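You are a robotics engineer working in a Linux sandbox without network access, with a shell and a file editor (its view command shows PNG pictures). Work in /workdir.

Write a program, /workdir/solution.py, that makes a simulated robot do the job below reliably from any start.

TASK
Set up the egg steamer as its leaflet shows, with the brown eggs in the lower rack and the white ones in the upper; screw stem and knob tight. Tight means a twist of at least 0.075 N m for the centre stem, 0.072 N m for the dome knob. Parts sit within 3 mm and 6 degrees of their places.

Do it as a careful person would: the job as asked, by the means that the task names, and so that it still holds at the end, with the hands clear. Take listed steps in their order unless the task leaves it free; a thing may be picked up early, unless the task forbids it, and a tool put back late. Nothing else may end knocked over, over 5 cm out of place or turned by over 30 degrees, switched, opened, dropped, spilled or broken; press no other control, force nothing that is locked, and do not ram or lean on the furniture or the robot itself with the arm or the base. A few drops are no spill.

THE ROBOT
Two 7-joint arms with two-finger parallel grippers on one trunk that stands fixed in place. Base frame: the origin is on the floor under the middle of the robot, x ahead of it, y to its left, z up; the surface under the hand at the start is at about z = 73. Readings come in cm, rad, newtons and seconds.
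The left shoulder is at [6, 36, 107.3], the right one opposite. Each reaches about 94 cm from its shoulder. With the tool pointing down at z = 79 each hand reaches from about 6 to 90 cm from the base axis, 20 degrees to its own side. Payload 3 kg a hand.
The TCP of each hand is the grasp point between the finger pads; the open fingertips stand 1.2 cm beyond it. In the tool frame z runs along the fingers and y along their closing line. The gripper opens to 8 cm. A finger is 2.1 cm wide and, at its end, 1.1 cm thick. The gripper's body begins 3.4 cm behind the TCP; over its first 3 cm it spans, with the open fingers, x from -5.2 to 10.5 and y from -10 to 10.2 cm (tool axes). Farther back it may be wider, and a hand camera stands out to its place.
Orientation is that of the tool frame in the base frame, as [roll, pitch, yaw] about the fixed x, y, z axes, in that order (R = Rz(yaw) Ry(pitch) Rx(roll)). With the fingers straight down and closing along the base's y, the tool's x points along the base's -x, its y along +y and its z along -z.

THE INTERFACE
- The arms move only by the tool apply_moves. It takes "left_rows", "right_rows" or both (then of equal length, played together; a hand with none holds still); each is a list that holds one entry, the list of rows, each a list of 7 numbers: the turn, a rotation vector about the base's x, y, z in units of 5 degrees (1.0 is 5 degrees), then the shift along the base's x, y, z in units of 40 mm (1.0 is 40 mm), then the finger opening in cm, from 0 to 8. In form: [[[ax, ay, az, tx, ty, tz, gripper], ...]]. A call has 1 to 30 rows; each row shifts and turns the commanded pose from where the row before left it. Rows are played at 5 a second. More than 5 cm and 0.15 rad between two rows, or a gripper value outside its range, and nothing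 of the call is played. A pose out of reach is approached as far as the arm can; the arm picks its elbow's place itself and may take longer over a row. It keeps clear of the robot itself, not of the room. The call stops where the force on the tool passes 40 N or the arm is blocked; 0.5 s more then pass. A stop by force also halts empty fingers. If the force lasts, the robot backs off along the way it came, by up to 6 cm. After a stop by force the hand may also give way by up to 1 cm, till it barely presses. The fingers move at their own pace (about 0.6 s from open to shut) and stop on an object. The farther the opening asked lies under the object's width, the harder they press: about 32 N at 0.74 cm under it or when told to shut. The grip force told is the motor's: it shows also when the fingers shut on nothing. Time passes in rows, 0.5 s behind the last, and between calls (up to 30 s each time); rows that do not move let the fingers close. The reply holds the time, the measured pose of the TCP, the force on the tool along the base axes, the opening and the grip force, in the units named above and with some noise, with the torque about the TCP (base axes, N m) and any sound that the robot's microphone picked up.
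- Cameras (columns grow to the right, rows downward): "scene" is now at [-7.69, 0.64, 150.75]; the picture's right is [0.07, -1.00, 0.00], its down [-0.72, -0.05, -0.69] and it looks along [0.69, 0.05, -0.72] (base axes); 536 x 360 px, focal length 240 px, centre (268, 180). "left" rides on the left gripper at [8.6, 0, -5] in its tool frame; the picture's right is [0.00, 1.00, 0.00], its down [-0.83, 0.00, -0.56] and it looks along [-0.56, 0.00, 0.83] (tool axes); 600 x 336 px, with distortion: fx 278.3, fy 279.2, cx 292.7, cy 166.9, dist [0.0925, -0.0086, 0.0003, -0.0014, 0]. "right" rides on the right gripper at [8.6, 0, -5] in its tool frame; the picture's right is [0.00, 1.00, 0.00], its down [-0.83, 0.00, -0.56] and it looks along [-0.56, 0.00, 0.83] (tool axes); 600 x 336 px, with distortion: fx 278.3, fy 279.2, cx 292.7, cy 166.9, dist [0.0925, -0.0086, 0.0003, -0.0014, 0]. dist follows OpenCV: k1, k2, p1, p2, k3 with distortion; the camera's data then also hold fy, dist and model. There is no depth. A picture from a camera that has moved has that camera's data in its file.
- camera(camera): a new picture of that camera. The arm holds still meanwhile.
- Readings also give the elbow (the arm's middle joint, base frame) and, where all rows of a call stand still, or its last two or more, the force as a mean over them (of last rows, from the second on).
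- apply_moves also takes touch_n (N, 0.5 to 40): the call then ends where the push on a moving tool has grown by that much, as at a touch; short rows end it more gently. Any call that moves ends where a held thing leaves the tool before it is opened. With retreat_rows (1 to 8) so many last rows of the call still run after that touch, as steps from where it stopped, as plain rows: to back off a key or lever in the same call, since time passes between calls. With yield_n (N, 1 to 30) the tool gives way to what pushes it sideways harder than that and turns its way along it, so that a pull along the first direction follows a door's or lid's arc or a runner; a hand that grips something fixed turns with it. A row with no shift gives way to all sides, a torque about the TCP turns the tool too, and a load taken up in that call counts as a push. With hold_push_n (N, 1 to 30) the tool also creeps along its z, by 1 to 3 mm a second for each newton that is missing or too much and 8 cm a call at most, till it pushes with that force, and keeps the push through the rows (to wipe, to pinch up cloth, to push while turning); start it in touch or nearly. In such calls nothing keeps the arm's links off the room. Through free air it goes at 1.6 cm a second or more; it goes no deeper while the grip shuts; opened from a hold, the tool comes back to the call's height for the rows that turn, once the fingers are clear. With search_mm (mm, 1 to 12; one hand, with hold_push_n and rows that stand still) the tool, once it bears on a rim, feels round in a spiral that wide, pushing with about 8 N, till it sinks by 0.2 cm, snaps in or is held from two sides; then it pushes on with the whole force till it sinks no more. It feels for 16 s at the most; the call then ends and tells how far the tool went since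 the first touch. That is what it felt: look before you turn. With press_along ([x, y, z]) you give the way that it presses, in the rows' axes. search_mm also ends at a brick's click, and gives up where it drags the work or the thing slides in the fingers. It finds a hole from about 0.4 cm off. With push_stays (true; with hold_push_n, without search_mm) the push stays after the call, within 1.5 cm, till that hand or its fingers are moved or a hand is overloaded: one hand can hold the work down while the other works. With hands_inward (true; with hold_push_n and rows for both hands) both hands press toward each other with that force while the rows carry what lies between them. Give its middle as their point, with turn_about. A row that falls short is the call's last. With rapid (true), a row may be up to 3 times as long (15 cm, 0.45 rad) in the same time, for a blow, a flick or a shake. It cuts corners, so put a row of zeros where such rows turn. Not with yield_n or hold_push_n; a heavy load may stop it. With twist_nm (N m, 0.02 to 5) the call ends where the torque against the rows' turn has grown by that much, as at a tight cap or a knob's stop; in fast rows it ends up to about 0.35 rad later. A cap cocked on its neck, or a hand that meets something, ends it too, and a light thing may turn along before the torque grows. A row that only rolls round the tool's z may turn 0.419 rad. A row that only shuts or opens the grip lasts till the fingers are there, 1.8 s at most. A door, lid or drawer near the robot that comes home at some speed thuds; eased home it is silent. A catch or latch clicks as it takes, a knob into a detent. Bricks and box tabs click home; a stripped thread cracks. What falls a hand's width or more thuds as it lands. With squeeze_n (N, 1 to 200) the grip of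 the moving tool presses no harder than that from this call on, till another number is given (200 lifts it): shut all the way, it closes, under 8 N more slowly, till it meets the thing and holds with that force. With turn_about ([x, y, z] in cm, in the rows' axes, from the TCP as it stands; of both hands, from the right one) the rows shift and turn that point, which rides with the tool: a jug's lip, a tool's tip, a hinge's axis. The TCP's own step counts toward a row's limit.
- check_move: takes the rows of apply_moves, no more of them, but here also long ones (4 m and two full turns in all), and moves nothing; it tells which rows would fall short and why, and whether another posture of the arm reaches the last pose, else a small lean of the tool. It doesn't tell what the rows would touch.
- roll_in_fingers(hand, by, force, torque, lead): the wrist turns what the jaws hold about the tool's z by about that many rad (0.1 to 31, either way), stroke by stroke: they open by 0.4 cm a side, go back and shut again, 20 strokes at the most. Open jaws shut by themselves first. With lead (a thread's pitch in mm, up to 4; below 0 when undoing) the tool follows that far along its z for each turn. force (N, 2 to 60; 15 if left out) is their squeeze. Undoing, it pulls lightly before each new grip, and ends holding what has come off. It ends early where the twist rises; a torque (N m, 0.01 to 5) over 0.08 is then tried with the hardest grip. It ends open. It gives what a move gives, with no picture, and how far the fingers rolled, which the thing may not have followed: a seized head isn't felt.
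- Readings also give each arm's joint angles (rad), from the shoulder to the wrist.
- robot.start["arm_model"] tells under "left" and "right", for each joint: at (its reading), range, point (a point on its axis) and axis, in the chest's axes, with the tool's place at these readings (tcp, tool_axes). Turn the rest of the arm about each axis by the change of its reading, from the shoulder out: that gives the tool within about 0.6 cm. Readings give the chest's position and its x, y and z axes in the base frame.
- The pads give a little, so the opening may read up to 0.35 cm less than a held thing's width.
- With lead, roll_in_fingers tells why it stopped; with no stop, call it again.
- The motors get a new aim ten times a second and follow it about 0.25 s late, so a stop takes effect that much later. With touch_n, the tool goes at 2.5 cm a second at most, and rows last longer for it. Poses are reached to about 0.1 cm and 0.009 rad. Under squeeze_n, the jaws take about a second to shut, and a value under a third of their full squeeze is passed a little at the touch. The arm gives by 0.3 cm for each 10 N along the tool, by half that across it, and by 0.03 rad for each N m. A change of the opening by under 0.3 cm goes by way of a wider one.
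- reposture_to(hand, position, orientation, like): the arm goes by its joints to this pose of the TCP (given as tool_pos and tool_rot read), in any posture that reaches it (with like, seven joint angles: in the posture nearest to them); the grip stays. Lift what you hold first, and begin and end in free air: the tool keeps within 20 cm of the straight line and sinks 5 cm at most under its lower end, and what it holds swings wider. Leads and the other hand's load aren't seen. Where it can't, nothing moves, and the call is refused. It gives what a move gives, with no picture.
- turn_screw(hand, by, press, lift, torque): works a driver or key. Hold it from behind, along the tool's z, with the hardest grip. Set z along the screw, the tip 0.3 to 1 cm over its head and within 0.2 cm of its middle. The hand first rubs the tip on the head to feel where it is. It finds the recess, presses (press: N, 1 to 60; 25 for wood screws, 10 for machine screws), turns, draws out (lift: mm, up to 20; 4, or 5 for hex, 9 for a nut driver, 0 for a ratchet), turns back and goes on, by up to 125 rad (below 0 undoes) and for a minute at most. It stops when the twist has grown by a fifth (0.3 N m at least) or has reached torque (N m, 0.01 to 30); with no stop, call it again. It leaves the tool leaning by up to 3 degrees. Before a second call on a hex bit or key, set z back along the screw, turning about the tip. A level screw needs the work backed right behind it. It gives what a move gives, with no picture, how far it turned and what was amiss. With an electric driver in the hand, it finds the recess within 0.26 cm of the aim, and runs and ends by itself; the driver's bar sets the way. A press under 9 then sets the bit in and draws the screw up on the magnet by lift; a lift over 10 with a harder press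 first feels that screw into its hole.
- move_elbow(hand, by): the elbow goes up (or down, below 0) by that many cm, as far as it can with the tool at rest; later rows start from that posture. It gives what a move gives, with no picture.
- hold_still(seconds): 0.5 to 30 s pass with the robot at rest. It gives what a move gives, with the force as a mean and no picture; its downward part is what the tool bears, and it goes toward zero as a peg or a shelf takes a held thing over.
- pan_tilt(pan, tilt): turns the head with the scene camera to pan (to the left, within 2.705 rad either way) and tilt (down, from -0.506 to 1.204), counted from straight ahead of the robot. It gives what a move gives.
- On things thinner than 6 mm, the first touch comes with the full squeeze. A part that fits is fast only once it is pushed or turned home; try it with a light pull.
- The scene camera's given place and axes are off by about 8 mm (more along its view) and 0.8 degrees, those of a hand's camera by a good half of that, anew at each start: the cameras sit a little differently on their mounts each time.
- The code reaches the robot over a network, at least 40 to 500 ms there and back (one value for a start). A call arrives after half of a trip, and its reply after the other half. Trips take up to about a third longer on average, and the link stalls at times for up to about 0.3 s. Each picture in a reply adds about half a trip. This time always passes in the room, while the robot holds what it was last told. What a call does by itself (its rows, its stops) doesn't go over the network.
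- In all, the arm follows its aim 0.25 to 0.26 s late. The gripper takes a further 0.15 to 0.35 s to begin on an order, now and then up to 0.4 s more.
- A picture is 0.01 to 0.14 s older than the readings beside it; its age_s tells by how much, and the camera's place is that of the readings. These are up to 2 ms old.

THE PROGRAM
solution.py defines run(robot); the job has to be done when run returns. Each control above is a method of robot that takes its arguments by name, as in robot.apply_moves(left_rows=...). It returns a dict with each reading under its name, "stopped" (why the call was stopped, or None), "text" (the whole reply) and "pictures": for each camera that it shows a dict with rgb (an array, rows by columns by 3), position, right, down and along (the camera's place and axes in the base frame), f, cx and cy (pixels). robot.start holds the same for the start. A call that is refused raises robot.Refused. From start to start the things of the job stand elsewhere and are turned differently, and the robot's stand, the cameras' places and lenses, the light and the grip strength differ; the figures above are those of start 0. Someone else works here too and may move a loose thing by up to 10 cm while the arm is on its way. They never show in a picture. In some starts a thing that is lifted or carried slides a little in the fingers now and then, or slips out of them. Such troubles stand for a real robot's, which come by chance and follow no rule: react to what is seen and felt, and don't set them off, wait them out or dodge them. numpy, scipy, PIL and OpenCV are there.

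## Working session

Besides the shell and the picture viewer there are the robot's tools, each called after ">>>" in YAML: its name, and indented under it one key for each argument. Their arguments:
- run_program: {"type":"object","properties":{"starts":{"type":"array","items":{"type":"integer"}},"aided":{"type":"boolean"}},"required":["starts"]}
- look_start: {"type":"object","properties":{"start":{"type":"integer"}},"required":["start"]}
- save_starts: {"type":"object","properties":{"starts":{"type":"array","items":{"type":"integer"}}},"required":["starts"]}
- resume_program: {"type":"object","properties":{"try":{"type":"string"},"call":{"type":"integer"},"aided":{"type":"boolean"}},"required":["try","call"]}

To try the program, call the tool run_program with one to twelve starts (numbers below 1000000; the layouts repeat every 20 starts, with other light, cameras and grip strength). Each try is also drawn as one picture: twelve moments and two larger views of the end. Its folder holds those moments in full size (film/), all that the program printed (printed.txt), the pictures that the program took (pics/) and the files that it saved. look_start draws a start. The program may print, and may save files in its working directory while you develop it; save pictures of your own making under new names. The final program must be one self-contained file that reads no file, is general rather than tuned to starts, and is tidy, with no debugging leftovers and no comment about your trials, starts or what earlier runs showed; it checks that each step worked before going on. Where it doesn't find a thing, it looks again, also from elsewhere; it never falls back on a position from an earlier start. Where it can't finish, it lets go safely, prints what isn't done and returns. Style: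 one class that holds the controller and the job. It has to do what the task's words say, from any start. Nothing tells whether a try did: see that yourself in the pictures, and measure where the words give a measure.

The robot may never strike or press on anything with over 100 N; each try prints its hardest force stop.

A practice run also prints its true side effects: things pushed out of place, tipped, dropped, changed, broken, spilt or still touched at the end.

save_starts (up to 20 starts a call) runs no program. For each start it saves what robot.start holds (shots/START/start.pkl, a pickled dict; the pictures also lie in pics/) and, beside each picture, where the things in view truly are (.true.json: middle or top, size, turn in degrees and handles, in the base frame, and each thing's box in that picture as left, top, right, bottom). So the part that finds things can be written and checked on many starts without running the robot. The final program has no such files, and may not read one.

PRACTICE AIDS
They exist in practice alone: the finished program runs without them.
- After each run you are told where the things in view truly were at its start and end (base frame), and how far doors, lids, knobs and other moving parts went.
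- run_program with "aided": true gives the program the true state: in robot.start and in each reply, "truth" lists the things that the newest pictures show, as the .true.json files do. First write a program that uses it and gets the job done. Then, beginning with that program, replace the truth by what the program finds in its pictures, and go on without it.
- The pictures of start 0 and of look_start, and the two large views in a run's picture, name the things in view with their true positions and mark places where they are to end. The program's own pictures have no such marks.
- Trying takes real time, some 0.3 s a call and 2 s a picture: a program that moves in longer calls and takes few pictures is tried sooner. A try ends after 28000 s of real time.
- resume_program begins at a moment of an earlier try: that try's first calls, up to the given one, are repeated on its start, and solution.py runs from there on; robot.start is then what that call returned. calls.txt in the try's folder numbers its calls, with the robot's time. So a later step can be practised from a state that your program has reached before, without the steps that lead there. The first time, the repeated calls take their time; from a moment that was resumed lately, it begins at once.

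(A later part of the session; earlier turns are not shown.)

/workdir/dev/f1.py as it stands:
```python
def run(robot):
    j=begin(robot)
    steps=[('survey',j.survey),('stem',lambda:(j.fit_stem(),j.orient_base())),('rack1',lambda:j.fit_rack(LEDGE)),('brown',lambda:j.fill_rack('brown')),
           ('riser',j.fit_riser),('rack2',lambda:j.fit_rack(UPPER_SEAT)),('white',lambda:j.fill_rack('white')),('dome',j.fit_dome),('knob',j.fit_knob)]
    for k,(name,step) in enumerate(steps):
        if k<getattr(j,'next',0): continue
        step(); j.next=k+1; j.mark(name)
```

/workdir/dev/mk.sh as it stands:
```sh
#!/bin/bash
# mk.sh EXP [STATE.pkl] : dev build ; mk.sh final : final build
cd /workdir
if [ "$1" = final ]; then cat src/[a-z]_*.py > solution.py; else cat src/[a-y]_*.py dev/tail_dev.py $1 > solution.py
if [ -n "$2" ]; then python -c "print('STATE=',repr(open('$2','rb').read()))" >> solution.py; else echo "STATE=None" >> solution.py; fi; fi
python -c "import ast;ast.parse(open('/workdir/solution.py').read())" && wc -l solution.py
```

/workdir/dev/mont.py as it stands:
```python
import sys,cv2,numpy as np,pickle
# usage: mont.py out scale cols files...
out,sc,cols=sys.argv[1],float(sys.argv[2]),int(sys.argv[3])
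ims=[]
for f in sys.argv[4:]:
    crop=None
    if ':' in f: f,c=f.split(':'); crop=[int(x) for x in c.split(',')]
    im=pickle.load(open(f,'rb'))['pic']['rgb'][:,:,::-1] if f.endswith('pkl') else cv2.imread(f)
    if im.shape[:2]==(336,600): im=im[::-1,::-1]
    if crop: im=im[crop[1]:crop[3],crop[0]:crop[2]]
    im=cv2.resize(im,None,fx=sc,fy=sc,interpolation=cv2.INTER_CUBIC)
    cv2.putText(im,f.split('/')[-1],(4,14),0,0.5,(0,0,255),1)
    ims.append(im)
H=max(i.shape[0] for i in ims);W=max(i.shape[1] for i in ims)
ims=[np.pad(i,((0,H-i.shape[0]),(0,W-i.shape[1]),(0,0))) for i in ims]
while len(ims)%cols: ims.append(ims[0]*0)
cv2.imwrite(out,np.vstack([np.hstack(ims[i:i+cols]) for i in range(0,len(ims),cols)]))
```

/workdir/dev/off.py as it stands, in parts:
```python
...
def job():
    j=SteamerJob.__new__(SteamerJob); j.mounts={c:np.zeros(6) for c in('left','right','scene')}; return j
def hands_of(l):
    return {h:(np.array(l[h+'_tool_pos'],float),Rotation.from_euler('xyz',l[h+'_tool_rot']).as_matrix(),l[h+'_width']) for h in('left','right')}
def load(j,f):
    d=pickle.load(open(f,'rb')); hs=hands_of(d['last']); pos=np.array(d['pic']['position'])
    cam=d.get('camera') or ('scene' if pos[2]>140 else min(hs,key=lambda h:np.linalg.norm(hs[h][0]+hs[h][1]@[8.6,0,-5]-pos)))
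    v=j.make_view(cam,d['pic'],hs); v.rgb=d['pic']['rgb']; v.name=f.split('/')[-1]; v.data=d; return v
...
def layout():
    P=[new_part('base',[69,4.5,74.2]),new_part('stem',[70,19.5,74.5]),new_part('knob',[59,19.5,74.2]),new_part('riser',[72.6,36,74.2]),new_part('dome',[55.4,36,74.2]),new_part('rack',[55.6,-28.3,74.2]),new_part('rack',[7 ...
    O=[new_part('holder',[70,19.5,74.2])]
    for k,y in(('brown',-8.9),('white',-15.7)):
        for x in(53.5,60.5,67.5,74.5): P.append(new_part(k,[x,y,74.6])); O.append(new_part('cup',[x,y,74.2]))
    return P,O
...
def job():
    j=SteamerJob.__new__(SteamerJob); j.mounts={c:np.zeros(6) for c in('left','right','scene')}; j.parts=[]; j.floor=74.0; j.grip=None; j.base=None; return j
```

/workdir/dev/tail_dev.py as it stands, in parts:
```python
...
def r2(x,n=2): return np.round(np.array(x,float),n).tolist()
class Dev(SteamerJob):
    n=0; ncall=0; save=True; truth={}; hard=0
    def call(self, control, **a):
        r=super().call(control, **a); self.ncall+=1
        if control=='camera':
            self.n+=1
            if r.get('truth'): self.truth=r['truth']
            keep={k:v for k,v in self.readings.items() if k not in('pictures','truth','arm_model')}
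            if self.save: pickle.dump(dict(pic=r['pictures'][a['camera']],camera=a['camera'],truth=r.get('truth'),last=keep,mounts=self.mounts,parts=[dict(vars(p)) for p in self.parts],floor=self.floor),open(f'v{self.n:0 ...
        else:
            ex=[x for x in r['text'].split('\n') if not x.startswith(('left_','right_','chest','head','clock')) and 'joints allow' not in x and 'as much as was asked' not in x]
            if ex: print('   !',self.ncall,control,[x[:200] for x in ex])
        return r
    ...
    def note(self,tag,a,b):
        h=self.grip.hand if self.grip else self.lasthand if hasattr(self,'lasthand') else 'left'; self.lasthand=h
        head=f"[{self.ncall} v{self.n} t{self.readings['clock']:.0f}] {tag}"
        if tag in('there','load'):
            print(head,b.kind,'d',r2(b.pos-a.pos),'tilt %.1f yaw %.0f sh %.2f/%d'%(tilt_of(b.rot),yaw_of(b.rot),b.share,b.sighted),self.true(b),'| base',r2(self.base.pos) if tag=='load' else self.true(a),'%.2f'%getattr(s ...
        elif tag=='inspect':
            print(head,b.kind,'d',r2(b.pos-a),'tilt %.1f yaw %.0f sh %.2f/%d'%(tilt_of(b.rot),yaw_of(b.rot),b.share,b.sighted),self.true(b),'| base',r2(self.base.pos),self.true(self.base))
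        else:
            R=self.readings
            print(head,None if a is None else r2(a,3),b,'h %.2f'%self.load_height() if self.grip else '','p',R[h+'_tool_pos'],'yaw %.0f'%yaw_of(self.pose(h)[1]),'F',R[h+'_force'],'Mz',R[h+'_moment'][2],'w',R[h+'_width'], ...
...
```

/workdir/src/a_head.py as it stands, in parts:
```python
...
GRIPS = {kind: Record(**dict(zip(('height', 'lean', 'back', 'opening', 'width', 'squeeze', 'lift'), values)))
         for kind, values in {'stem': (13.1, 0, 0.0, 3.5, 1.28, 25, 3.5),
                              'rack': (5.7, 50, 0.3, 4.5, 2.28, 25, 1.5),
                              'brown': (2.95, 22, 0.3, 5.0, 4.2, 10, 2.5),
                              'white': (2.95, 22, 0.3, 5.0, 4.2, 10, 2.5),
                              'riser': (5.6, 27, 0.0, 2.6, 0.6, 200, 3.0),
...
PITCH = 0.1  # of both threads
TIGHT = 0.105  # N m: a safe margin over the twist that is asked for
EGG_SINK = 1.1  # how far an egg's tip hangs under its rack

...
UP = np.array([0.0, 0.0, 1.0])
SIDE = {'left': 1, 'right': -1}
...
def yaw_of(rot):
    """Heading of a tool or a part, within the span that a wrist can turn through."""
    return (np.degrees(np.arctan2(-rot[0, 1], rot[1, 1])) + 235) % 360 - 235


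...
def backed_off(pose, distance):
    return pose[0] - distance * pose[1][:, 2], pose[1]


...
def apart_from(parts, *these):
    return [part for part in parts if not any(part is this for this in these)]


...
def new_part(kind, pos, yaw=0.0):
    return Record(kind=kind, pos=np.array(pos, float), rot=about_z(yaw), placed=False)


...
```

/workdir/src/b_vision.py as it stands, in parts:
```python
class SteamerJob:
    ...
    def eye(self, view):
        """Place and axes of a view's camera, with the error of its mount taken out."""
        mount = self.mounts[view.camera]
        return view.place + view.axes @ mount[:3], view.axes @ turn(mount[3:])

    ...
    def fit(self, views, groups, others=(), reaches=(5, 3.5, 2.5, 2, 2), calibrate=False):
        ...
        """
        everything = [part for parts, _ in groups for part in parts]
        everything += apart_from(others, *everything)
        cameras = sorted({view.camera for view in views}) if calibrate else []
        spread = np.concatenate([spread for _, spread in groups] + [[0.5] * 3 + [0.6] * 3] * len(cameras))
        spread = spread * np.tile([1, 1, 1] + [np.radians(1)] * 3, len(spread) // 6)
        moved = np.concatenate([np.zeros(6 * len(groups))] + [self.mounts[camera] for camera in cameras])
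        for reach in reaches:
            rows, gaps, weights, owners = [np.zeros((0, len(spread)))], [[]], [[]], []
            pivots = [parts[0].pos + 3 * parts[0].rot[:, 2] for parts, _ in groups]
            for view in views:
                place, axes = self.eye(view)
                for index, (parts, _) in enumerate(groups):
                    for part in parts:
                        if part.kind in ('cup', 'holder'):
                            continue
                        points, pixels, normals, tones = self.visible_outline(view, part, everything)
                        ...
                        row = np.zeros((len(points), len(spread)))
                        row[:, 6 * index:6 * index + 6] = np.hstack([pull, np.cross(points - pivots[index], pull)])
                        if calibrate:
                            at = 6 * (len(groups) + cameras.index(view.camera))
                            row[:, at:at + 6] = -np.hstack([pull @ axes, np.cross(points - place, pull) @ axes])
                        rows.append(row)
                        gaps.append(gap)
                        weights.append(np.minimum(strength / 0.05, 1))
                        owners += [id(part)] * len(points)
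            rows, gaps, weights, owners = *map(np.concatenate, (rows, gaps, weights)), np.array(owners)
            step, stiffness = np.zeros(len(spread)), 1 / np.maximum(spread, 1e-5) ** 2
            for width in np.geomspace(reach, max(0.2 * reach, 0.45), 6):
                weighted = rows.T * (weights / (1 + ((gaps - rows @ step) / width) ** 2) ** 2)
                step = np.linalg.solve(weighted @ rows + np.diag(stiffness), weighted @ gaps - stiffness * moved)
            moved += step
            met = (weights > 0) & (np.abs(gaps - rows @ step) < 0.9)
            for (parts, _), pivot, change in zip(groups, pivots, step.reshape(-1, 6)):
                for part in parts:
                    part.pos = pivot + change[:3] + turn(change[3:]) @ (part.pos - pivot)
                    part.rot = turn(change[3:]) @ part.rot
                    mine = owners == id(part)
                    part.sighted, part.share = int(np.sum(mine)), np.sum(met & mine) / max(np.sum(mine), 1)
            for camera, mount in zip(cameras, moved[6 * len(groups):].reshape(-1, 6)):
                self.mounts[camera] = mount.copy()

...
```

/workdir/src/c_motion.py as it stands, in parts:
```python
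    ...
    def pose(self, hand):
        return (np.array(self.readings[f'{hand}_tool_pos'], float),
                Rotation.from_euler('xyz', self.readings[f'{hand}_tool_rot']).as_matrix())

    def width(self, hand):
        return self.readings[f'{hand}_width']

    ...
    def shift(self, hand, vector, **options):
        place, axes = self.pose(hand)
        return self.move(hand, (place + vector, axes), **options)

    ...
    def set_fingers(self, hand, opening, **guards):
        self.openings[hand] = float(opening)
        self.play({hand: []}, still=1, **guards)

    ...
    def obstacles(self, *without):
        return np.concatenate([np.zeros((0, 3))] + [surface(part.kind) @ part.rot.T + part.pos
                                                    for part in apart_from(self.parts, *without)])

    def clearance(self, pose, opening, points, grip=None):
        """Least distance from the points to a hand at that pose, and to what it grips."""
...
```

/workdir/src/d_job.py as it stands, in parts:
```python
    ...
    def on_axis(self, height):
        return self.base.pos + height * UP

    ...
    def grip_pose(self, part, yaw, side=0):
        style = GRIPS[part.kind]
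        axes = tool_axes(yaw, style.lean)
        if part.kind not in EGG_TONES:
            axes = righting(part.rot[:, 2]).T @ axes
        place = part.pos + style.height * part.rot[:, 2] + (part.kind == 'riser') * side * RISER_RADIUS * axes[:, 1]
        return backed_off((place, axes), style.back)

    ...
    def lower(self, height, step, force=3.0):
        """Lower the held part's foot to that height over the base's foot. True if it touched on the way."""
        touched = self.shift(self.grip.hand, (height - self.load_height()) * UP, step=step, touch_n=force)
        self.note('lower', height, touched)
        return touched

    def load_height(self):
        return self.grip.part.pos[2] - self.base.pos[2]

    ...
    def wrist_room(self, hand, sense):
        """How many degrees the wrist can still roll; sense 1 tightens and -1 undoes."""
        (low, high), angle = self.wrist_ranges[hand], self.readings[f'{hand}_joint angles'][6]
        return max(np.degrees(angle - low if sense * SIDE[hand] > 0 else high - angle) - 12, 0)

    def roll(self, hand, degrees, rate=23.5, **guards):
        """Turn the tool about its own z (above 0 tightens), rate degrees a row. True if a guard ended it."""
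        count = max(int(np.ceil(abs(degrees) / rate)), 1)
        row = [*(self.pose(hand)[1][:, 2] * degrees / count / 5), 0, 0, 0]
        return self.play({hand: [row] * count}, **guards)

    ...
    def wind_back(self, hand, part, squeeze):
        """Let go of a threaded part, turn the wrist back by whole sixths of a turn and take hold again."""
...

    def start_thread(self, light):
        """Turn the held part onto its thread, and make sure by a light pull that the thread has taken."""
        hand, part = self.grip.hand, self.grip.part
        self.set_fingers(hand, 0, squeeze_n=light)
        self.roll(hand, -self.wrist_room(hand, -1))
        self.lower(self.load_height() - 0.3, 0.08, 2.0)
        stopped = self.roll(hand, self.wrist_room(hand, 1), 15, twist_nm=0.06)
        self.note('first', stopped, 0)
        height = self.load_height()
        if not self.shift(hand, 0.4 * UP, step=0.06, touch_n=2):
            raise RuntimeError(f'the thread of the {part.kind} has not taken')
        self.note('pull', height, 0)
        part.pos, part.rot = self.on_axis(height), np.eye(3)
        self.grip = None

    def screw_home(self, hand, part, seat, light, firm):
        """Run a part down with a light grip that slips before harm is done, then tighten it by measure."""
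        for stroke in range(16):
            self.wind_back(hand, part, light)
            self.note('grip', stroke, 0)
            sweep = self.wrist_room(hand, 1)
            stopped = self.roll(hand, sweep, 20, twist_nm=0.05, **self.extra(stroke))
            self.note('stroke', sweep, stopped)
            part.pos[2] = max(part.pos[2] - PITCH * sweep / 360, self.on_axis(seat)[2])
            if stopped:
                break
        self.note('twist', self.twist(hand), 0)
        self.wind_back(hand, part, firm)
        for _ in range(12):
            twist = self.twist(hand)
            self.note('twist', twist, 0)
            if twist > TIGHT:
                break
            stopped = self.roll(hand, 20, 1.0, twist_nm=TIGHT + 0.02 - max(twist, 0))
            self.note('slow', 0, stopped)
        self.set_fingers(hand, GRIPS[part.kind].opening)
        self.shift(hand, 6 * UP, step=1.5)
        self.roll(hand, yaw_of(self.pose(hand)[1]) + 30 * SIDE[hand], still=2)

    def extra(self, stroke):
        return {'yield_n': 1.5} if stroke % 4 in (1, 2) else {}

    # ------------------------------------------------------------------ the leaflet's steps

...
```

```bash
cd /workdir; cat > dev/ed.py <<'E'
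def sub(path, old, new, cnt=1):
    path='/workdir/src/'+path
    s=open(path).read(); assert s.count(old)>=1,(path,old); open(path,'w').write(s.replace(old,new) if cnt==0 else s.replace(old,new,cnt))
def between(path, a, b, new):
    path='/workdir/src/'+path
    s=open(path).read(); i=s.index(a); k=s.index(b,i) if b else len(s); open(path,'w').write(s[:i]+new+s[k:])
E
python - <<'E'
import sys; sys.path.insert(0,'dev')
from ed import *
sub('a_head.py',"'rack': (5.7, 50, 0.3,","'rack': (5.65, 52, 0.8,")
sub('a_head.py',"TIGHT = 0.105  # N m: a safe margin over the twist that is asked for\n","")
sub('b_vision.py',"rows, gaps, weights, owners = [np.zeros((0, len(spread)))], [[]], [[]], []","rows, gaps, weights, slacks, owners = [np.zeros((0, len(spread)))], [[]], [[]], [[]], []")
sub('b_vision.py',"""                        owners += [id(part)] * len(points)
            rows, gaps, weights, owners = *map(np.concatenate, (rows, gaps, weights)), np.array(owners)
""","""                        slacks.append(np.maximum(0.07 * np.linalg.norm(pull, axis=1), 0.9))
                        owners += [id(part)] * len(points)
            rows, gaps, weights, slacks = map(np.concatenate, (rows, gaps, weights, slacks))
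""")
sub('b_vision.py',"np.abs(gaps - rows @ step) < 0.9)","np.abs(gaps - rows @ step) < slacks)")
sub('b_vision.py',"mine = owners == id(part)","mine = np.array(owners) == id(part)")
sub('d_job.py',"step=step, touch_n=force)\n        self.note('lower'","step=step, still=1, touch_n=force)\n        self.note('lower'")
between('d_job.py','    def start_thread','    # ------------------------------------------------------------------ the leaflet','''    def start_thread(self, light):
        """Turn the held part onto its thread, and make sure by a light pull that the thread has taken."""
        hand, part = self.grip.hand, self.grip.part
        self.set_fingers(hand, 0, squeeze_n=light)
        self.roll(hand, -self.wrist_room(hand, -1), yield_n=1.5)
        self.note('back', 0, 0)
        self.lower(self.load_height() - 0.3, 0.08, 2.0)
        stopped = self.roll(hand, self.wrist_room(hand, 1), 15, twist_nm=0.06, yield_n=1.5)
        self.note('first', stopped, 0)
        height = self.load_height()
        if not self.shift(hand, 0.4 * UP, step=0.06, touch_n=2):
            raise RuntimeError(f'the thread of the {part.kind} has not taken')
        self.note('pull', height, 0)
        part.pos, part.rot = self.on_axis(height), np.eye(3)
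        self.grip = None

    def tighten(self, hand, part, firm):
        """Turn on slowly with a firm grip. True once the twist has safely passed the one that is asked for."""
        self.wind_back(hand, part, firm)
        for torque in (0.115, 0.1):
            twist = self.twist(hand)
            self.note('twist', twist, 0)
            stopped = self.roll(hand, 18, 0.6, twist_nm=max(torque - twist, 0.02))
            self.note('slow', 0, stopped)
            if stopped:
                return True
        return False

    def screw_home(self, hand, part, seat, light, firm):
        """Run a part down with a light grip that slips before harm is done, then tighten it."""
        for stroke in range(16):
            self.wind_back(hand, part, light)
            self.note('grip', stroke, 0)
            sweep = self.wrist_room(hand, 1)
            stopped = self.roll(hand, sweep, 20, twist_nm=0.05, yield_n=1.5)
            self.note('stroke', sweep, stopped)
            part.pos[2] = max(part.pos[2] - PITCH * sweep / 360, self.on_axis(seat)[2])
            if stopped and self.tighten(hand, part, firm):
                break
        else:
            raise RuntimeError(f'the {part.kind} does not get tight')
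        self.note('tight', 0, hand)
        self.set_fingers(hand, GRIPS[part.kind].opening)
        self.shift(hand, 6 * UP, step=1.5)
        self.roll(hand, yaw_of(self.pose(hand)[1]) + 30 * SIDE[hand], still=2)

''')
s=open('dev/tail_dev.py').read()
s=s.replace("""        if tag in('there','load'):""","""        if tag=='tight' and PROBE:
            for k in range(PROBE):
                self.roll(b,1.0,1.0); print('   probe yaw %.1f Mz %.3f w %.2f'%(yaw_of(self.pose(b)[1]),self.twist(b),self.width(b)))
        if tag in('there','load'):""").replace("class Dev(","PROBE=0\nclass Dev(")
s=s.replace("and 'as much as was asked' not in x","and 'as much as was asked' not in x and 'amount asked' not in x")
open('dev/tail_dev.py','w').write(s)
E
(echo "PROBE=4"; cat dev/f1.py) > dev/f2.py; dev/mk.sh dev/f2.py
```

```text
1197 solution.py
```

>>> run_program:
  starts: [5]
  aided: true

```text
start 5: the program crashed; ended at 261 s after 155 calls; force stops 0; side effects: steamer egg02 is still touched; picture: runs/022_start5/film.png
truly, at the start (base frame, cm): steamer base middle [69.0, 4.5, 77.0], turned -90.0 degrees; egg rack middle [72.4, -28.3, 77.4], turned -90.0 degrees; brown egg middle [53.5, -8.9, 77.4], turned -90.0 degrees; brown egg middle [60.5, -8.9, 77.4], turned -90.0 degrees; brown egg middle [67.5, -8.9, 77.4], turned -90.0 degrees; brown egg middle [74.5, -8.9, 77.4], turned -90.0 degrees; egg rack middle [55.6, -28.3, 77.4], turned -90.0 degrees; white egg middle [53.5, -15.7, 77.4], turned -90.0 degrees; white egg middle [60.5, -15.7, 77.4], turned -90.0 degrees; white egg middle [67.5, -15.7, 77.4], turned -90.0 degrees; white egg middle [74.5, -15.7, 77.4], turned -90.0 degrees; riser ring middle [72.6, 36.0, 77.7], turned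 -90.0 degrees; steamer dome middle [55.4, 36.0, 78.3], turned -90.0 degrees; centre stem middle [70.0, 19.5, 82.5], turned -90.0 degrees; dome knob middle [59.0, 19.5, 75.2], turned -90.0 degrees; pulp egg holder middle [64.0, -12.3, 75.1], turned -90.0 degrees
truly, at the end (base frame, cm): steamer base middle [69.0, 4.4, 77.0], turned -89.0 degrees; egg rack middle [72.4, -28.3, 77.4], turned -90.0 degrees; brown egg middle [53.5, -8.9, 77.4], turned -90.0 degrees; brown egg middle [60.5, -8.9, 77.4], turned -90.0 degrees; brown egg middle [67.5, -8.9, 77.4], turned -90.0 degrees; brown egg middle [74.5, -8.9, 77.4], turned -90.0 degrees; egg rack middle [69.0, 4.4, 82.4], turned -90.0 degrees; white egg middle [53.5, -15.7, 77.4], turned -90.0 degrees; white egg middle [60.5, -15.7, 77.4], turned -90.0 degrees; white egg middle [67.5, -15.7, 77.4], turned -90.0 degrees; white egg middle [74.5, -15.7, 77.4], turned -90.0 degrees; riser ring middle [72.6, 36.0, 77.7], turned -90.0 degrees; steamer dome middle [55.4, 36.0, 78.3], turned -90.0 degrees; centre stem middle [69.0, 4.4, 86.9], turned -80.0 degrees; dome knob middle [59.0, 19.5, 75.2], turned -90.0 degrees; pulp egg holder middle [64.0, -12.3, 75.1], turned -90.0 degrees
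 0 foot 74.2) 
[133 v21 t221] load rack d [0.02, 0.06, -0.02] tilt 0.1 yaw -0 sh 0.58/1178 err[0.1, 0.0, -0.0] T(tilt 0 yaw 0 foot 96.4) | base [68.93, 4.38, 74.22] 0.89
[138 v23 t225] load rack d [-0.06, -0.04, -0.06] tilt 0.3 yaw -0 sh 0.62/1178 err[0.1, 0.1, -0.1] T(tilt 0 yaw 0 foot 95.4) | base [68.94, 4.41, 74.22] 0.91
[142 v23 t233] lower 20.0 False h 20.10 p [68.59, 3.92, 100.51] yaw 46 F [0.1, -0.1, -0.3] Mz 0.0 w 2.26 21.1
[143 v23 t234] lower 18.3 False h 18.23 p [68.66, 3.93, 98.64] yaw 45 F [0.6, 0.0, -0.7] Mz -0.03 w 2.26 20.8
[144 v23 t238] lower 16.8 False h 16.83 p [68.6, 3.94, 97.24] yaw 46 F [-0.5, 2.8, -0.1] Mz 0.02 w 2.26 21.2
[145 v23 t244] lower 5.6 False h 5.59 p [68.56, 3.98, 86.0] yaw 45 F [0.1, 3.1, 0.9] Mz 0.0 w 2.26 20.9
[146 v23 t247] lower 4.7 True h 4.94 p [68.58, 3.96, 85.35] yaw 45 F [-0.5, 4.1, 0.6] Mz 0.03 w 2.26 21.1
[151 v25 t251] inspect rack d [0.03, -0.07, -0.01] tilt 0.6 yaw 0 sh 0.73/866 err[-0.1, -0.1, 0.0] T(tilt 0 yaw 0 foot 79.2) | base [68.97, 4.36, 74.22] err[-0.0, -0.0, 0.1] T(tilt 0 yaw 1 foot 74.2)
=== rack1 done at call 151 t 250.8 cpu 36 q [0.4, -0.1, -0.2, 2.2, 0.5, 0.8, -1.2] [0.5, 0.6, 0.1, 1.8, 2.3, 0.2, -2.5]
[154 v26 t257] there brown d [-0.02, -0.06, -0.02] tilt 0.0 yaw -0 sh 0.93/98 err[0.0, 0.0, -0.0] T(tilt 0 yaw 0 foot 74.6) | base err[0.0, 0.1, 0.0] T(tilt 0 yaw 0 foot 74.6) 
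Traceback (most recent call last):
  File "solution.py", line 1196, in run
    step(); j.next=k+1; j.mark(name)
    ~~~~^^
  File "solution.py", line 1192, in <lambda>
    steps=[('survey',j.survey),('stem',lambda:(j.fit_stem(),j.orient_base())),('rack1',lambda:j.fit_rack(LEDGE)),('brown',lambda:j.fill_rack('brown')),
                                                                                                                                 ~~~~~~~~~~~^^^^^^^^^
  File "solution.py", line 1070, in fill_rack
    self.fit_egg(egg, rack, nest, hand, yaw)
    ~~~~~~~~~~~~^^^^^^^^^^^^^^^^^^^^^^^^^^^^
  File "solution.py", line 1052, in fit_egg
    self.fetch(hand, egg, -45 * SIDE[hand])
    ~~~~~~~~~~^^^^^^^^^^^^^^^^^^^^^^^^^^^^^
  File "solution.py", line 844, in fetch
    raise RuntimeError(f'the hand met something on its way to the {part.kind}')
RuntimeError: the hand met something on its way to the brown
```

```bash
cd /workdir; cat runs/022_start5/printed.txt | cut -c1-260 | head -48; tail -5 runs/022_start5/calls.txt; python dev/mont.py dev/v.png 1.5 1 runs/022_start5/v026.pkl; ls runs/022_start5/film
```

```text
=== survey done at call 18 t 15.2 cpu 32 q [0.4, 0.0, 0.1, 2.4, -0.1, 0.7, 1.0] [0.0, -0.1, 0.2, 2.5, 0.1, 0.7, -0.3]
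[20 v13 t48] there stem d [0.04, -0.04, 0.11] tilt 0.0 yaw 0 sh 0.87/111 err[0.0, 0.0, 0.2] T(tilt 0 yaw 0 foot 74.5) | base err[-0.0, 0.0, 0.1] T(tilt 0 yaw 0 foot 74.5) 
[29 v15 t62] load stem d [0.0, -0.02, 0.07] tilt 0.3 yaw 0 sh 0.87/156 err[-0.1, 0.1, 0.1] T(tilt 0 yaw 0 foot 80.5) | base [69.04, 4.52, 74.21] 0.78
[33 v15 t68] lower 5.15 False h 5.22 p [69.04, 4.44, 92.45] yaw -30 F [0.1, 0.5, -0.2] Mz -0.02 w 1.31 20.8
[34 v15 t69] lower 4.7 True h 5.09 p [68.99, 4.51, 92.32] yaw -30 F [-0.4, 2.3, -0.3] Mz 0.02 w 1.31 21.4
[36 v15 t73] back 0.0 0 h 5.16 p [69.04, 4.37, 92.39] yaw 78 F [-3.6, 2.0, 0.4] Mz -0.05 w 1.34 11.9
[37 v15 t74] lower 4.856 True h 5.14 p [69.0, 4.4, 92.37] yaw 78 F [-3.2, 1.6, -2.3] Mz -0.02 w 1.35 10.9
[38 v15 t79] first 0.0 0 h 5.13 p [69.05, 4.28, 92.36] yaw -220 F [-2.0, 2.2, -0.7] Mz 0.02 w 1.35 11.6
[39 v15 t80] pull 5.126 0 h 5.10 p [69.05, 4.36, 92.33] yaw -221 F [-2.7, 1.5, -0.4] Mz 0.0 w 1.35 12.1
[45 v15 t89] grip 0.0 0  p [69.1, 4.49, 92.48] yaw 20 F [0.3, -1.0, 0.4] Mz 0.0 w 1.3 11.9
[46 v15 t93] stroke 243.524 False  p [68.92, 4.47, 92.43] yaw -223 F [-2.5, 1.6, 0.1] Mz 0.01 w 1.3 12.1
[51 v15 t101] grip 1.0 0  p [69.05, 4.47, 92.36] yaw 17 F [0.2, -1.1, 1.1] Mz 0.0 w 1.33 11.9
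[52 v15 t105] stroke 240.774 False  p [68.87, 4.46, 92.31] yaw -223 F [-1.8, 2.5, 0.6] Mz -0.01 w 1.33 12.3
[58 v15 t114] grip 2.0 0  p [69.08, 4.49, 92.36] yaw 17 F [0.5, -0.2, -0.5] Mz 0.03 w 1.28 11.9
[59 v15 t117] stroke 240.488 False  p [68.84, 4.46, 92.31] yaw -224 F [-0.7, 2.7, 0.1] Mz -0.02 w 1.28 11.9
[64 v15 t125] grip 3.0 0  p [69.04, 4.48, 92.27] yaw 17 F [-0.2, 0.3, -0.7] Mz -0.02 w 1.31 12.3
[65 v15 t129] stroke 240.373 False  p [68.88, 4.46, 92.24] yaw -224 F [-2.1, 2.2, -0.2] Mz -0.01 w 1.31 11.9
[71 v15 t138] grip 4.0 0  p [68.97, 4.46, 92.12] yaw 17 F [-0.1, 0.6, 0.3] Mz 0.03 w 1.3 12.0
[72 v15 t141] stroke 240.774 True  p [68.91, 4.47, 92.11] yaw -150 F [0.6, -0.7, -0.7] Mz 0.06 w 1.31 12.4
[84 v15 t156] twist 0.022 0  p [69.06, 4.51, 92.05] yaw 31 F [-1.1, 1.1, -0.1] Mz 0.03 w 1.28 21.0
[85 v15 t158] slow 0.0 True  p [69.04, 4.5, 92.05] yaw 27 F [-0.6, -0.6, 0.4] Mz -0.01 w 1.27 21.1
   probe yaw 26.6 Mz 0.032 w 1.27
   probe yaw 25.7 Mz 0.028 w 1.27
   probe yaw 24.6 Mz 0.023 w 1.27
   probe yaw 23.7 Mz 0.035 w 1.27
[85 v15 t158] tight 0.0 left  p [69.04, 4.5, 92.05] yaw 23 F [-0.1, 0.4, -0.7] Mz 0.02 w 1.27 21.0
[118 v17 t194] inspect stem d [-0.09, -0.04, 0.03] tilt 0.1 yaw 0 sh 0.86/212 err[-0.0, 0.1, -0.0] T(tilt 0 yaw 10 foot 78.8) | base [69.0, 4.44, 74.22] err[-0.0, 0.0, 0.1] T(tilt 0 yaw 1 foot 74.2)
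[120 v18 t197] yaw 0.0 0  p [56.31, 6.76, 94.94] yaw -10 F [0.6, -0.9, -0.5] Mz 0.03 w 8.0 0.0
=== stem done at call 120 t 196.7 cpu 33 q [0.5, 0.2, 0.1, 2.3, -0.2, 0.5, 0.5] [0.1, 0.1, 0.3, 2.2, 0.5, 0.6, -1.2]
[123 v19 t203] there rack d [0.04, 0.06, -0.04] tilt 0.1 yaw 0 sh 0.68/595 err[0.1, 0.2, -0.0] T(tilt 0 yaw 0 foot 74.2) | base err[0.0, 0.1, 0.0] T(tilt 0 yaw 0 foot 74.2) 
[133 v21 t221] load rack d [0.02, 0.06, -0.02] tilt 0.1 yaw -0 sh 0.58/1178 err[0.1, 0.0, -0.0] T(tilt 0 yaw 0 foot 96.4) | base [68.93, 4.38, 74.22] 0.89
[138 v23 t225] load rack d [-0.06, -0.04, -0.06] tilt 0.3 yaw -0 sh 0.62/1178 err[0.1, 0.1, -0.1] T(tilt 0 yaw 0 foot 95.4) | base [68.94, 4.41, 74.22] 0.91
[142 v23 t233] lower 20.0 False h 20.10 p [68.59, 3.92, 100.51] yaw 46 F [0.1, -0.1, -0.3] Mz 0.0 w 2.26 21.1
[143 v23 t234] lower 18.3 False h 18.23 p [68.66, 3.93, 98.64] yaw 45 F [0.6, 0.0, -0.7] Mz -0.03 w 2.26 20.8
[144 v23 t238] lower 16.8 False h 16.83 p [68.6, 3.94, 97.24] yaw 46 F [-0.5, 2.8, -0.1] Mz 0.02 w 2.26 21.2
[145 v23 t244] lower 5.6 False h 5.59 p [68.56, 3.98, 86.0] yaw 45 F [0.1, 3.1, 0.9] Mz 0.0 w 2.26 20.9
[146 v23 t247] lower 4.7 True h 4.94 p [68.58, 3.96, 85.35] yaw 45 F [-0.5, 4.1, 0.6] Mz 0.03 w 2.26 21.1
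[151 v25 t251] inspect rack d [0.03, -0.07, -0.01] tilt 0.6 yaw 0 sh 0.73/866 err[-0.1, -0.1, 0.0] T(tilt 0 yaw 0 foot 79.2) | base [68.97, 4.36, 74.22] err[-0.0, -0.0, 0.1] T(tilt 0 yaw 1 foot 74.2)
=== rack1 done at call 151 t 250.8 cpu 36 q [0.4, -0.1, -0.2, 2.2, 0.5, 0.8, -1.2] [0.5, 0.6, 0.1, 1.8, 2.3, 0.2, -2.5]
[154 v26 t257] there brown d [-0.02, -0.06, -0.02] tilt 0.0 yaw -0 sh 0.93/98 err[0.0, 0.0, -0.0] T(tilt 0 yaw 0 foot 74.6) | base err[0.0, 0.1, 0.0] T(tilt 0 yaw 0 foot 74.6) 
Traceback (most recent call last):
  File "solution.py", line 1196, in run
    step(); j.next=k+1; j.mark(name)
    ~~~~^^
151 251.2 s camera
152 254.2 s apply_moves
153 257.1 s apply_moves
154 257.2 s camera
155 260.7 s apply_moves
00_0s.png
01_48s.png
02_60s.png
03_79s.png
04_98s.png
05_111s.png
06_133s.png
07_149s.png
08_176s.png
09_208s.png
10_233s.png
11_261s.png
```

View /workdir/runs/022_start5/film.png

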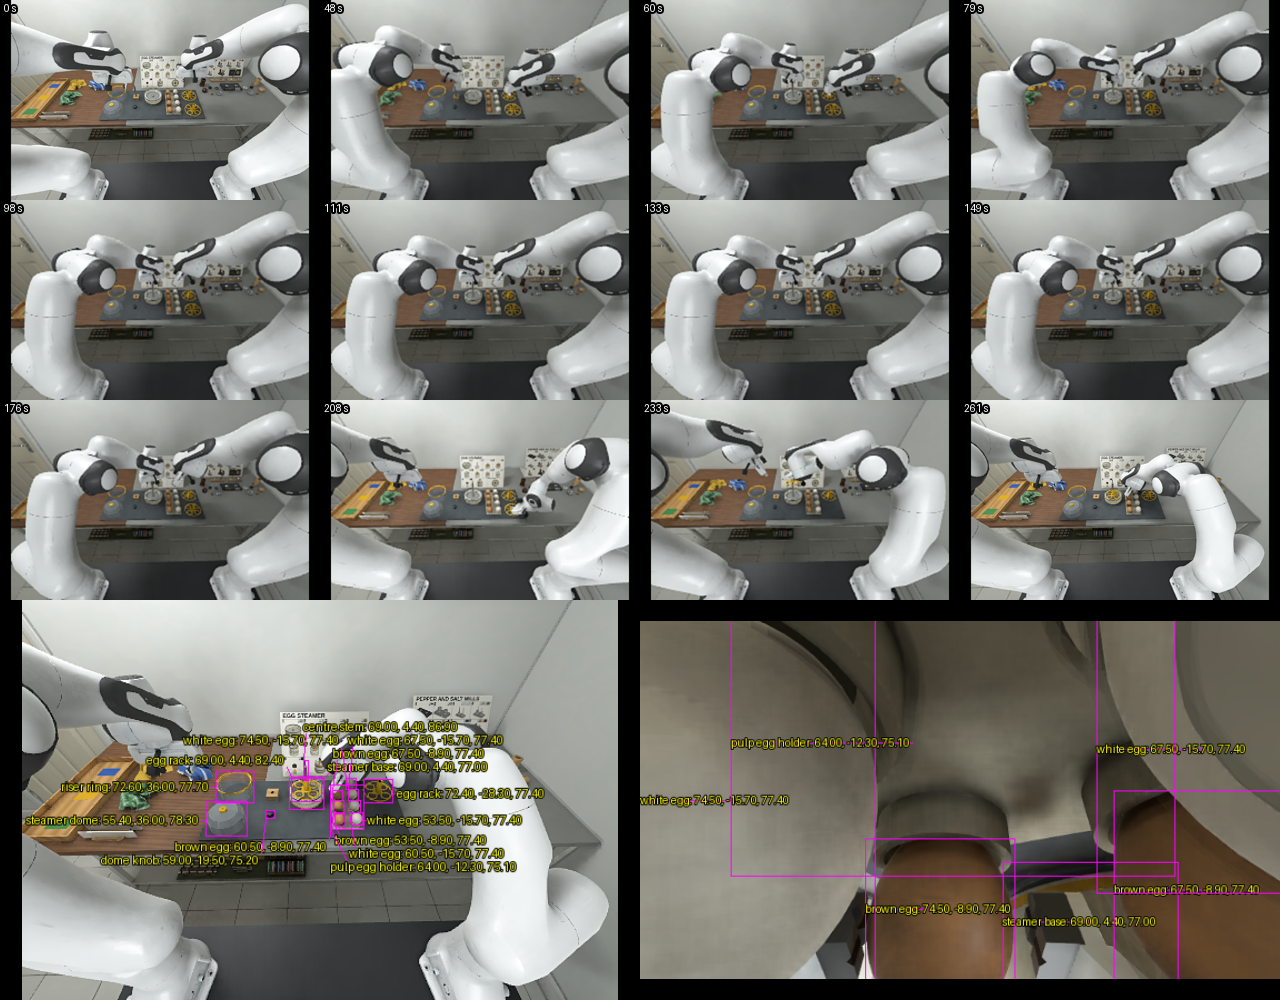

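```bash
cd /workdir; cat > dev/t6.py <<'E'
from off import *
j=job(); P,O=layout()
P=[p for p in P if p.kind not in('stem',)]; P[0].placed=True
j.base=P[0]; P.append(new_part('stem',[69,4.5,78.8])); P[4].pos=np.array([69,4.5,79.2]); j.parts=P+O
print([(p.kind,p.pos) for p in P[:6]])
for lean,back in((22,.3),(22,.7),(19,.7)):
  for k in('brown','white'): GRIPS[k].lean=lean; GRIPS[k].back=back
  j.parts=P+O; print('lean',lean,'back',back)
  for kind in('brown','white'):
    for x in(53.5,60.5,67.5,74.5):
        egg=[p for p in j.parts if p.kind==kind and p.pos[0]==x][0]
        pts=j.obstacles(egg)
        print(kind,x,' '.join('%4.1f'%min(j.clearance(backed_off(j.grip_pose(egg,y),d),5.0,pts) for d in(0,1.5,3,6)) for y in range(-110,111,10)))
        j.parts=apart_from(j.parts,egg)
print('          ',' '.join('%4d'%y for y in range(-110,111,10)))
E
cd dev; python t6.py; python - <<'E'
from off import *
d=pickle.load(open('/workdir/runs/022_start5/v026.pkl','rb')); h=hands_of(d['last'])['right']; print(h[0],yaw_of(h[1]))
E
```

```text
[('base', array([69. ,  4.5, 74.2])), ('knob', array([59. , 19.5, 74.2])), ('riser', array([72.6, 36. , 74.2])), ('dome', array([55.4, 36. , 74.2])), ('rack', array([69. ,  4.5, 79.2])), ('rack', array([ 72.4, -28.3,  74.2]))]
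lean 22 back 0.3
brown 53.5 -0.1 -0.1  0.2  0.2  0.5  0.4  0.4  0.4  0.4  0.3  0.1 -0.0 -0.1 -0.2 -0.1 -0.2  0.0  0.3 -0.2 -0.2 -0.2 -0.2 -0.1
brown 60.5 -1.4 -1.3 -0.5  0.0  0.1  0.0  0.1  0.1  0.1 -0.3  0.1 -0.0 -0.1 -0.2 -0.9 -1.5 -1.5 -0.7 -0.2 -0.2 -0.2 -0.2 -0.2
brown 67.5 -0.9 -1.5 -1.3 -0.3 -1.5 -1.3 -0.2 -0.0  0.0 -0.3  0.0 -0.0 -0.1 -0.2 -0.9 -1.5 -1.5 -0.7 -0.2 -0.2 -0.2 -0.2 -0.2
brown 74.5  0.1 -1.4 -1.5 -0.6 -1.2 -0.9 -0.9 -1.2 -0.4 -0.3  0.0 -0.0 -0.1 -0.2 -0.9 -1.5 -1.5 -0.7  0.2 -0.2 -0.2 -0.2 -0.2
white 53.5 -0.1 -0.1  0.2  0.2  0.5  0.4  0.4  0.4  0.4  0.4  0.4  0.5  0.4  0.4  0.4  0.4  0.4  0.4  0.5  0.2  0.2 -0.1 -0.1
white 60.5 -0.1 -0.1  0.2  0.2  0.5  0.4  0.4  0.4  0.4  0.4  0.4  0.5  0.4  0.4  0.4  0.4  0.4  0.4  0.5  0.2  0.2 -0.1 -0.1
white 67.5 -0.1 -0.1  0.2  0.2  0.5  0.4  0.4  0.4  0.4  0.4  0.4  0.5  0.4  0.4  0.4  0.4  0.4  0.4  0.5  0.2  0.2 -0.1 -0.2
white 74.5  0.5  0.4  0.4  0.4  0.5  0.4  0.4  0.4  0.4  0.4  0.4  0.5  0.4  0.4  0.4  0.4  0.4  0.4 -0.4 -0.9 -0.5  0.4  0.5
lean 22 back 0.7
brown 53.5 -0.0  0.0  0.3  0.5  0.6  0.7  0.7  0.7  0.7  0.5  0.3  0.1 -0.1 -0.2  0.1  0.1  0.1  0.4  0.1  0.2  0.2  0.0 -0.0
brown 60.5 -1.2 -1.3 -0.5  0.4  0.4  0.4  0.4  0.4  0.4  0.1  0.3  0.1 -0.1 -0.2 -0.7 -1.4 -1.4 -0.6  0.1  0.2  0.2  0.0 -0.0
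brown 67.5 -0.9 -1.5 -1.3 -0.3 -1.3 -1.3 -0.4  0.1  0.2  0.1  0.3  0.1 -0.1 -0.2 -0.7 -1.4 -1.4 -0.6  0.1  0.2  0.2  0.0 -0.0
brown 74.5  0.4 -1.4 -1.2 -0.5 -1.2 -0.9 -0.9 -1.2 -0.4  0.1  0.3  0.1 -0.1 -0.2 -0.7 -1.4 -1.4 -0.6  0.4  0.2  0.2  0.2  0.1
white 53.5 -0.0  0.0  0.3  0.5  0.6  0.7  0.7  0.7  0.7  0.8  0.7  0.8  0.7  0.8  0.7  0.7  0.7  0.7  0.6  0.5  0.3  0.0 -0.0
white 60.5 -0.0  0.0  0.3  0.5  0.6  0.7  0.7  0.7  0.7  0.8  0.7  0.8  0.7  0.8  0.7  0.7  0.7  0.7  0.6  0.5  0.3  0.0 -0.0
white 67.5 -0.0  0.0  0.3  0.5  0.6  0.7  0.7  0.7  0.7  0.8  0.7  0.8  0.7  0.8  0.7  0.7  0.7  0.7  0.6  0.5  0.3  0.0 -0.2
white 74.5  0.8  0.7  0.8  0.7  0.8  0.7  0.7  0.7  0.7  0.8  0.7  0.8  0.6  0.6  0.7  0.7  0.7  0.7 -0.4 -0.9 -0.5  0.7  0.8
lean 19 back 0.7
brown 53.5 -0.0  0.0  0.3  0.4  0.6  0.8  0.8  0.8  0.8  0.4  0.3  0.1 -0.0 -0.1  0.2  0.2  0.4  0.7  0.3  0.2  0.1  0.0 -0.0
brown 60.5 -0.9 -1.1 -0.5  0.4  0.6  0.6  0.6  0.6  0.6  0.3  0.3  0.1 -0.0 -0.1 -0.5 -1.1 -1.1 -0.4  0.3  0.2  0.1  0.0 -0.0
brown 67.5 -0.5 -1.2 -1.0 -0.2 -0.8 -1.0  0.2  0.3  0.3  0.2  0.3  0.1 -0.0 -0.1 -0.5 -1.1 -1.1 -0.4  0.3  0.2  0.1  0.0 -0.0
brown 74.5  0.5 -1.1 -0.9 -0.4 -0.7 -0.8 -0.6 -1.0 -0.4  0.3  0.3  0.1 -0.0 -0.1 -0.5 -1.1 -1.1 -0.4  0.6  0.2  0.1  0.2  0.3
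white 53.5 -0.0  0.0  0.3  0.4  0.6  0.8  0.8  0.8  0.8  0.8  0.8  0.8  0.8  0.8  0.8  0.8  0.8  0.8  0.6  0.4  0.3  0.0 -0.0
white 60.5 -0.0  0.0  0.3  0.4  0.6  0.8  0.8  0.8  0.8  0.8  0.8  0.8  0.8  0.8  0.8  0.8  0.8  0.8  0.6  0.4  0.3  0.0 -0.0
white 67.5 -0.0  0.0  0.3  0.4  0.6  0.8  0.8  0.8  0.8  0.8  0.8  0.8  0.8  0.8  0.8  0.8  0.8  0.8  0.6  0.4  0.3  0.0 -0.0
white 74.5  0.8  0.8  0.8  0.8  0.8  0.8  0.8  0.8  0.8  0.8  0.8  0.8  0.6  0.8  0.8  0.8  0.8  0.8 -0.2 -0.5 -0.3  0.8  0.8
           -110 -100  -90  -80  -70  -60  -50  -40  -30  -20  -10    0   10   20   30   40   50   60   70   80   90  100  110
[ 73.64 -11.06  83.59] 65.0444645001354
```

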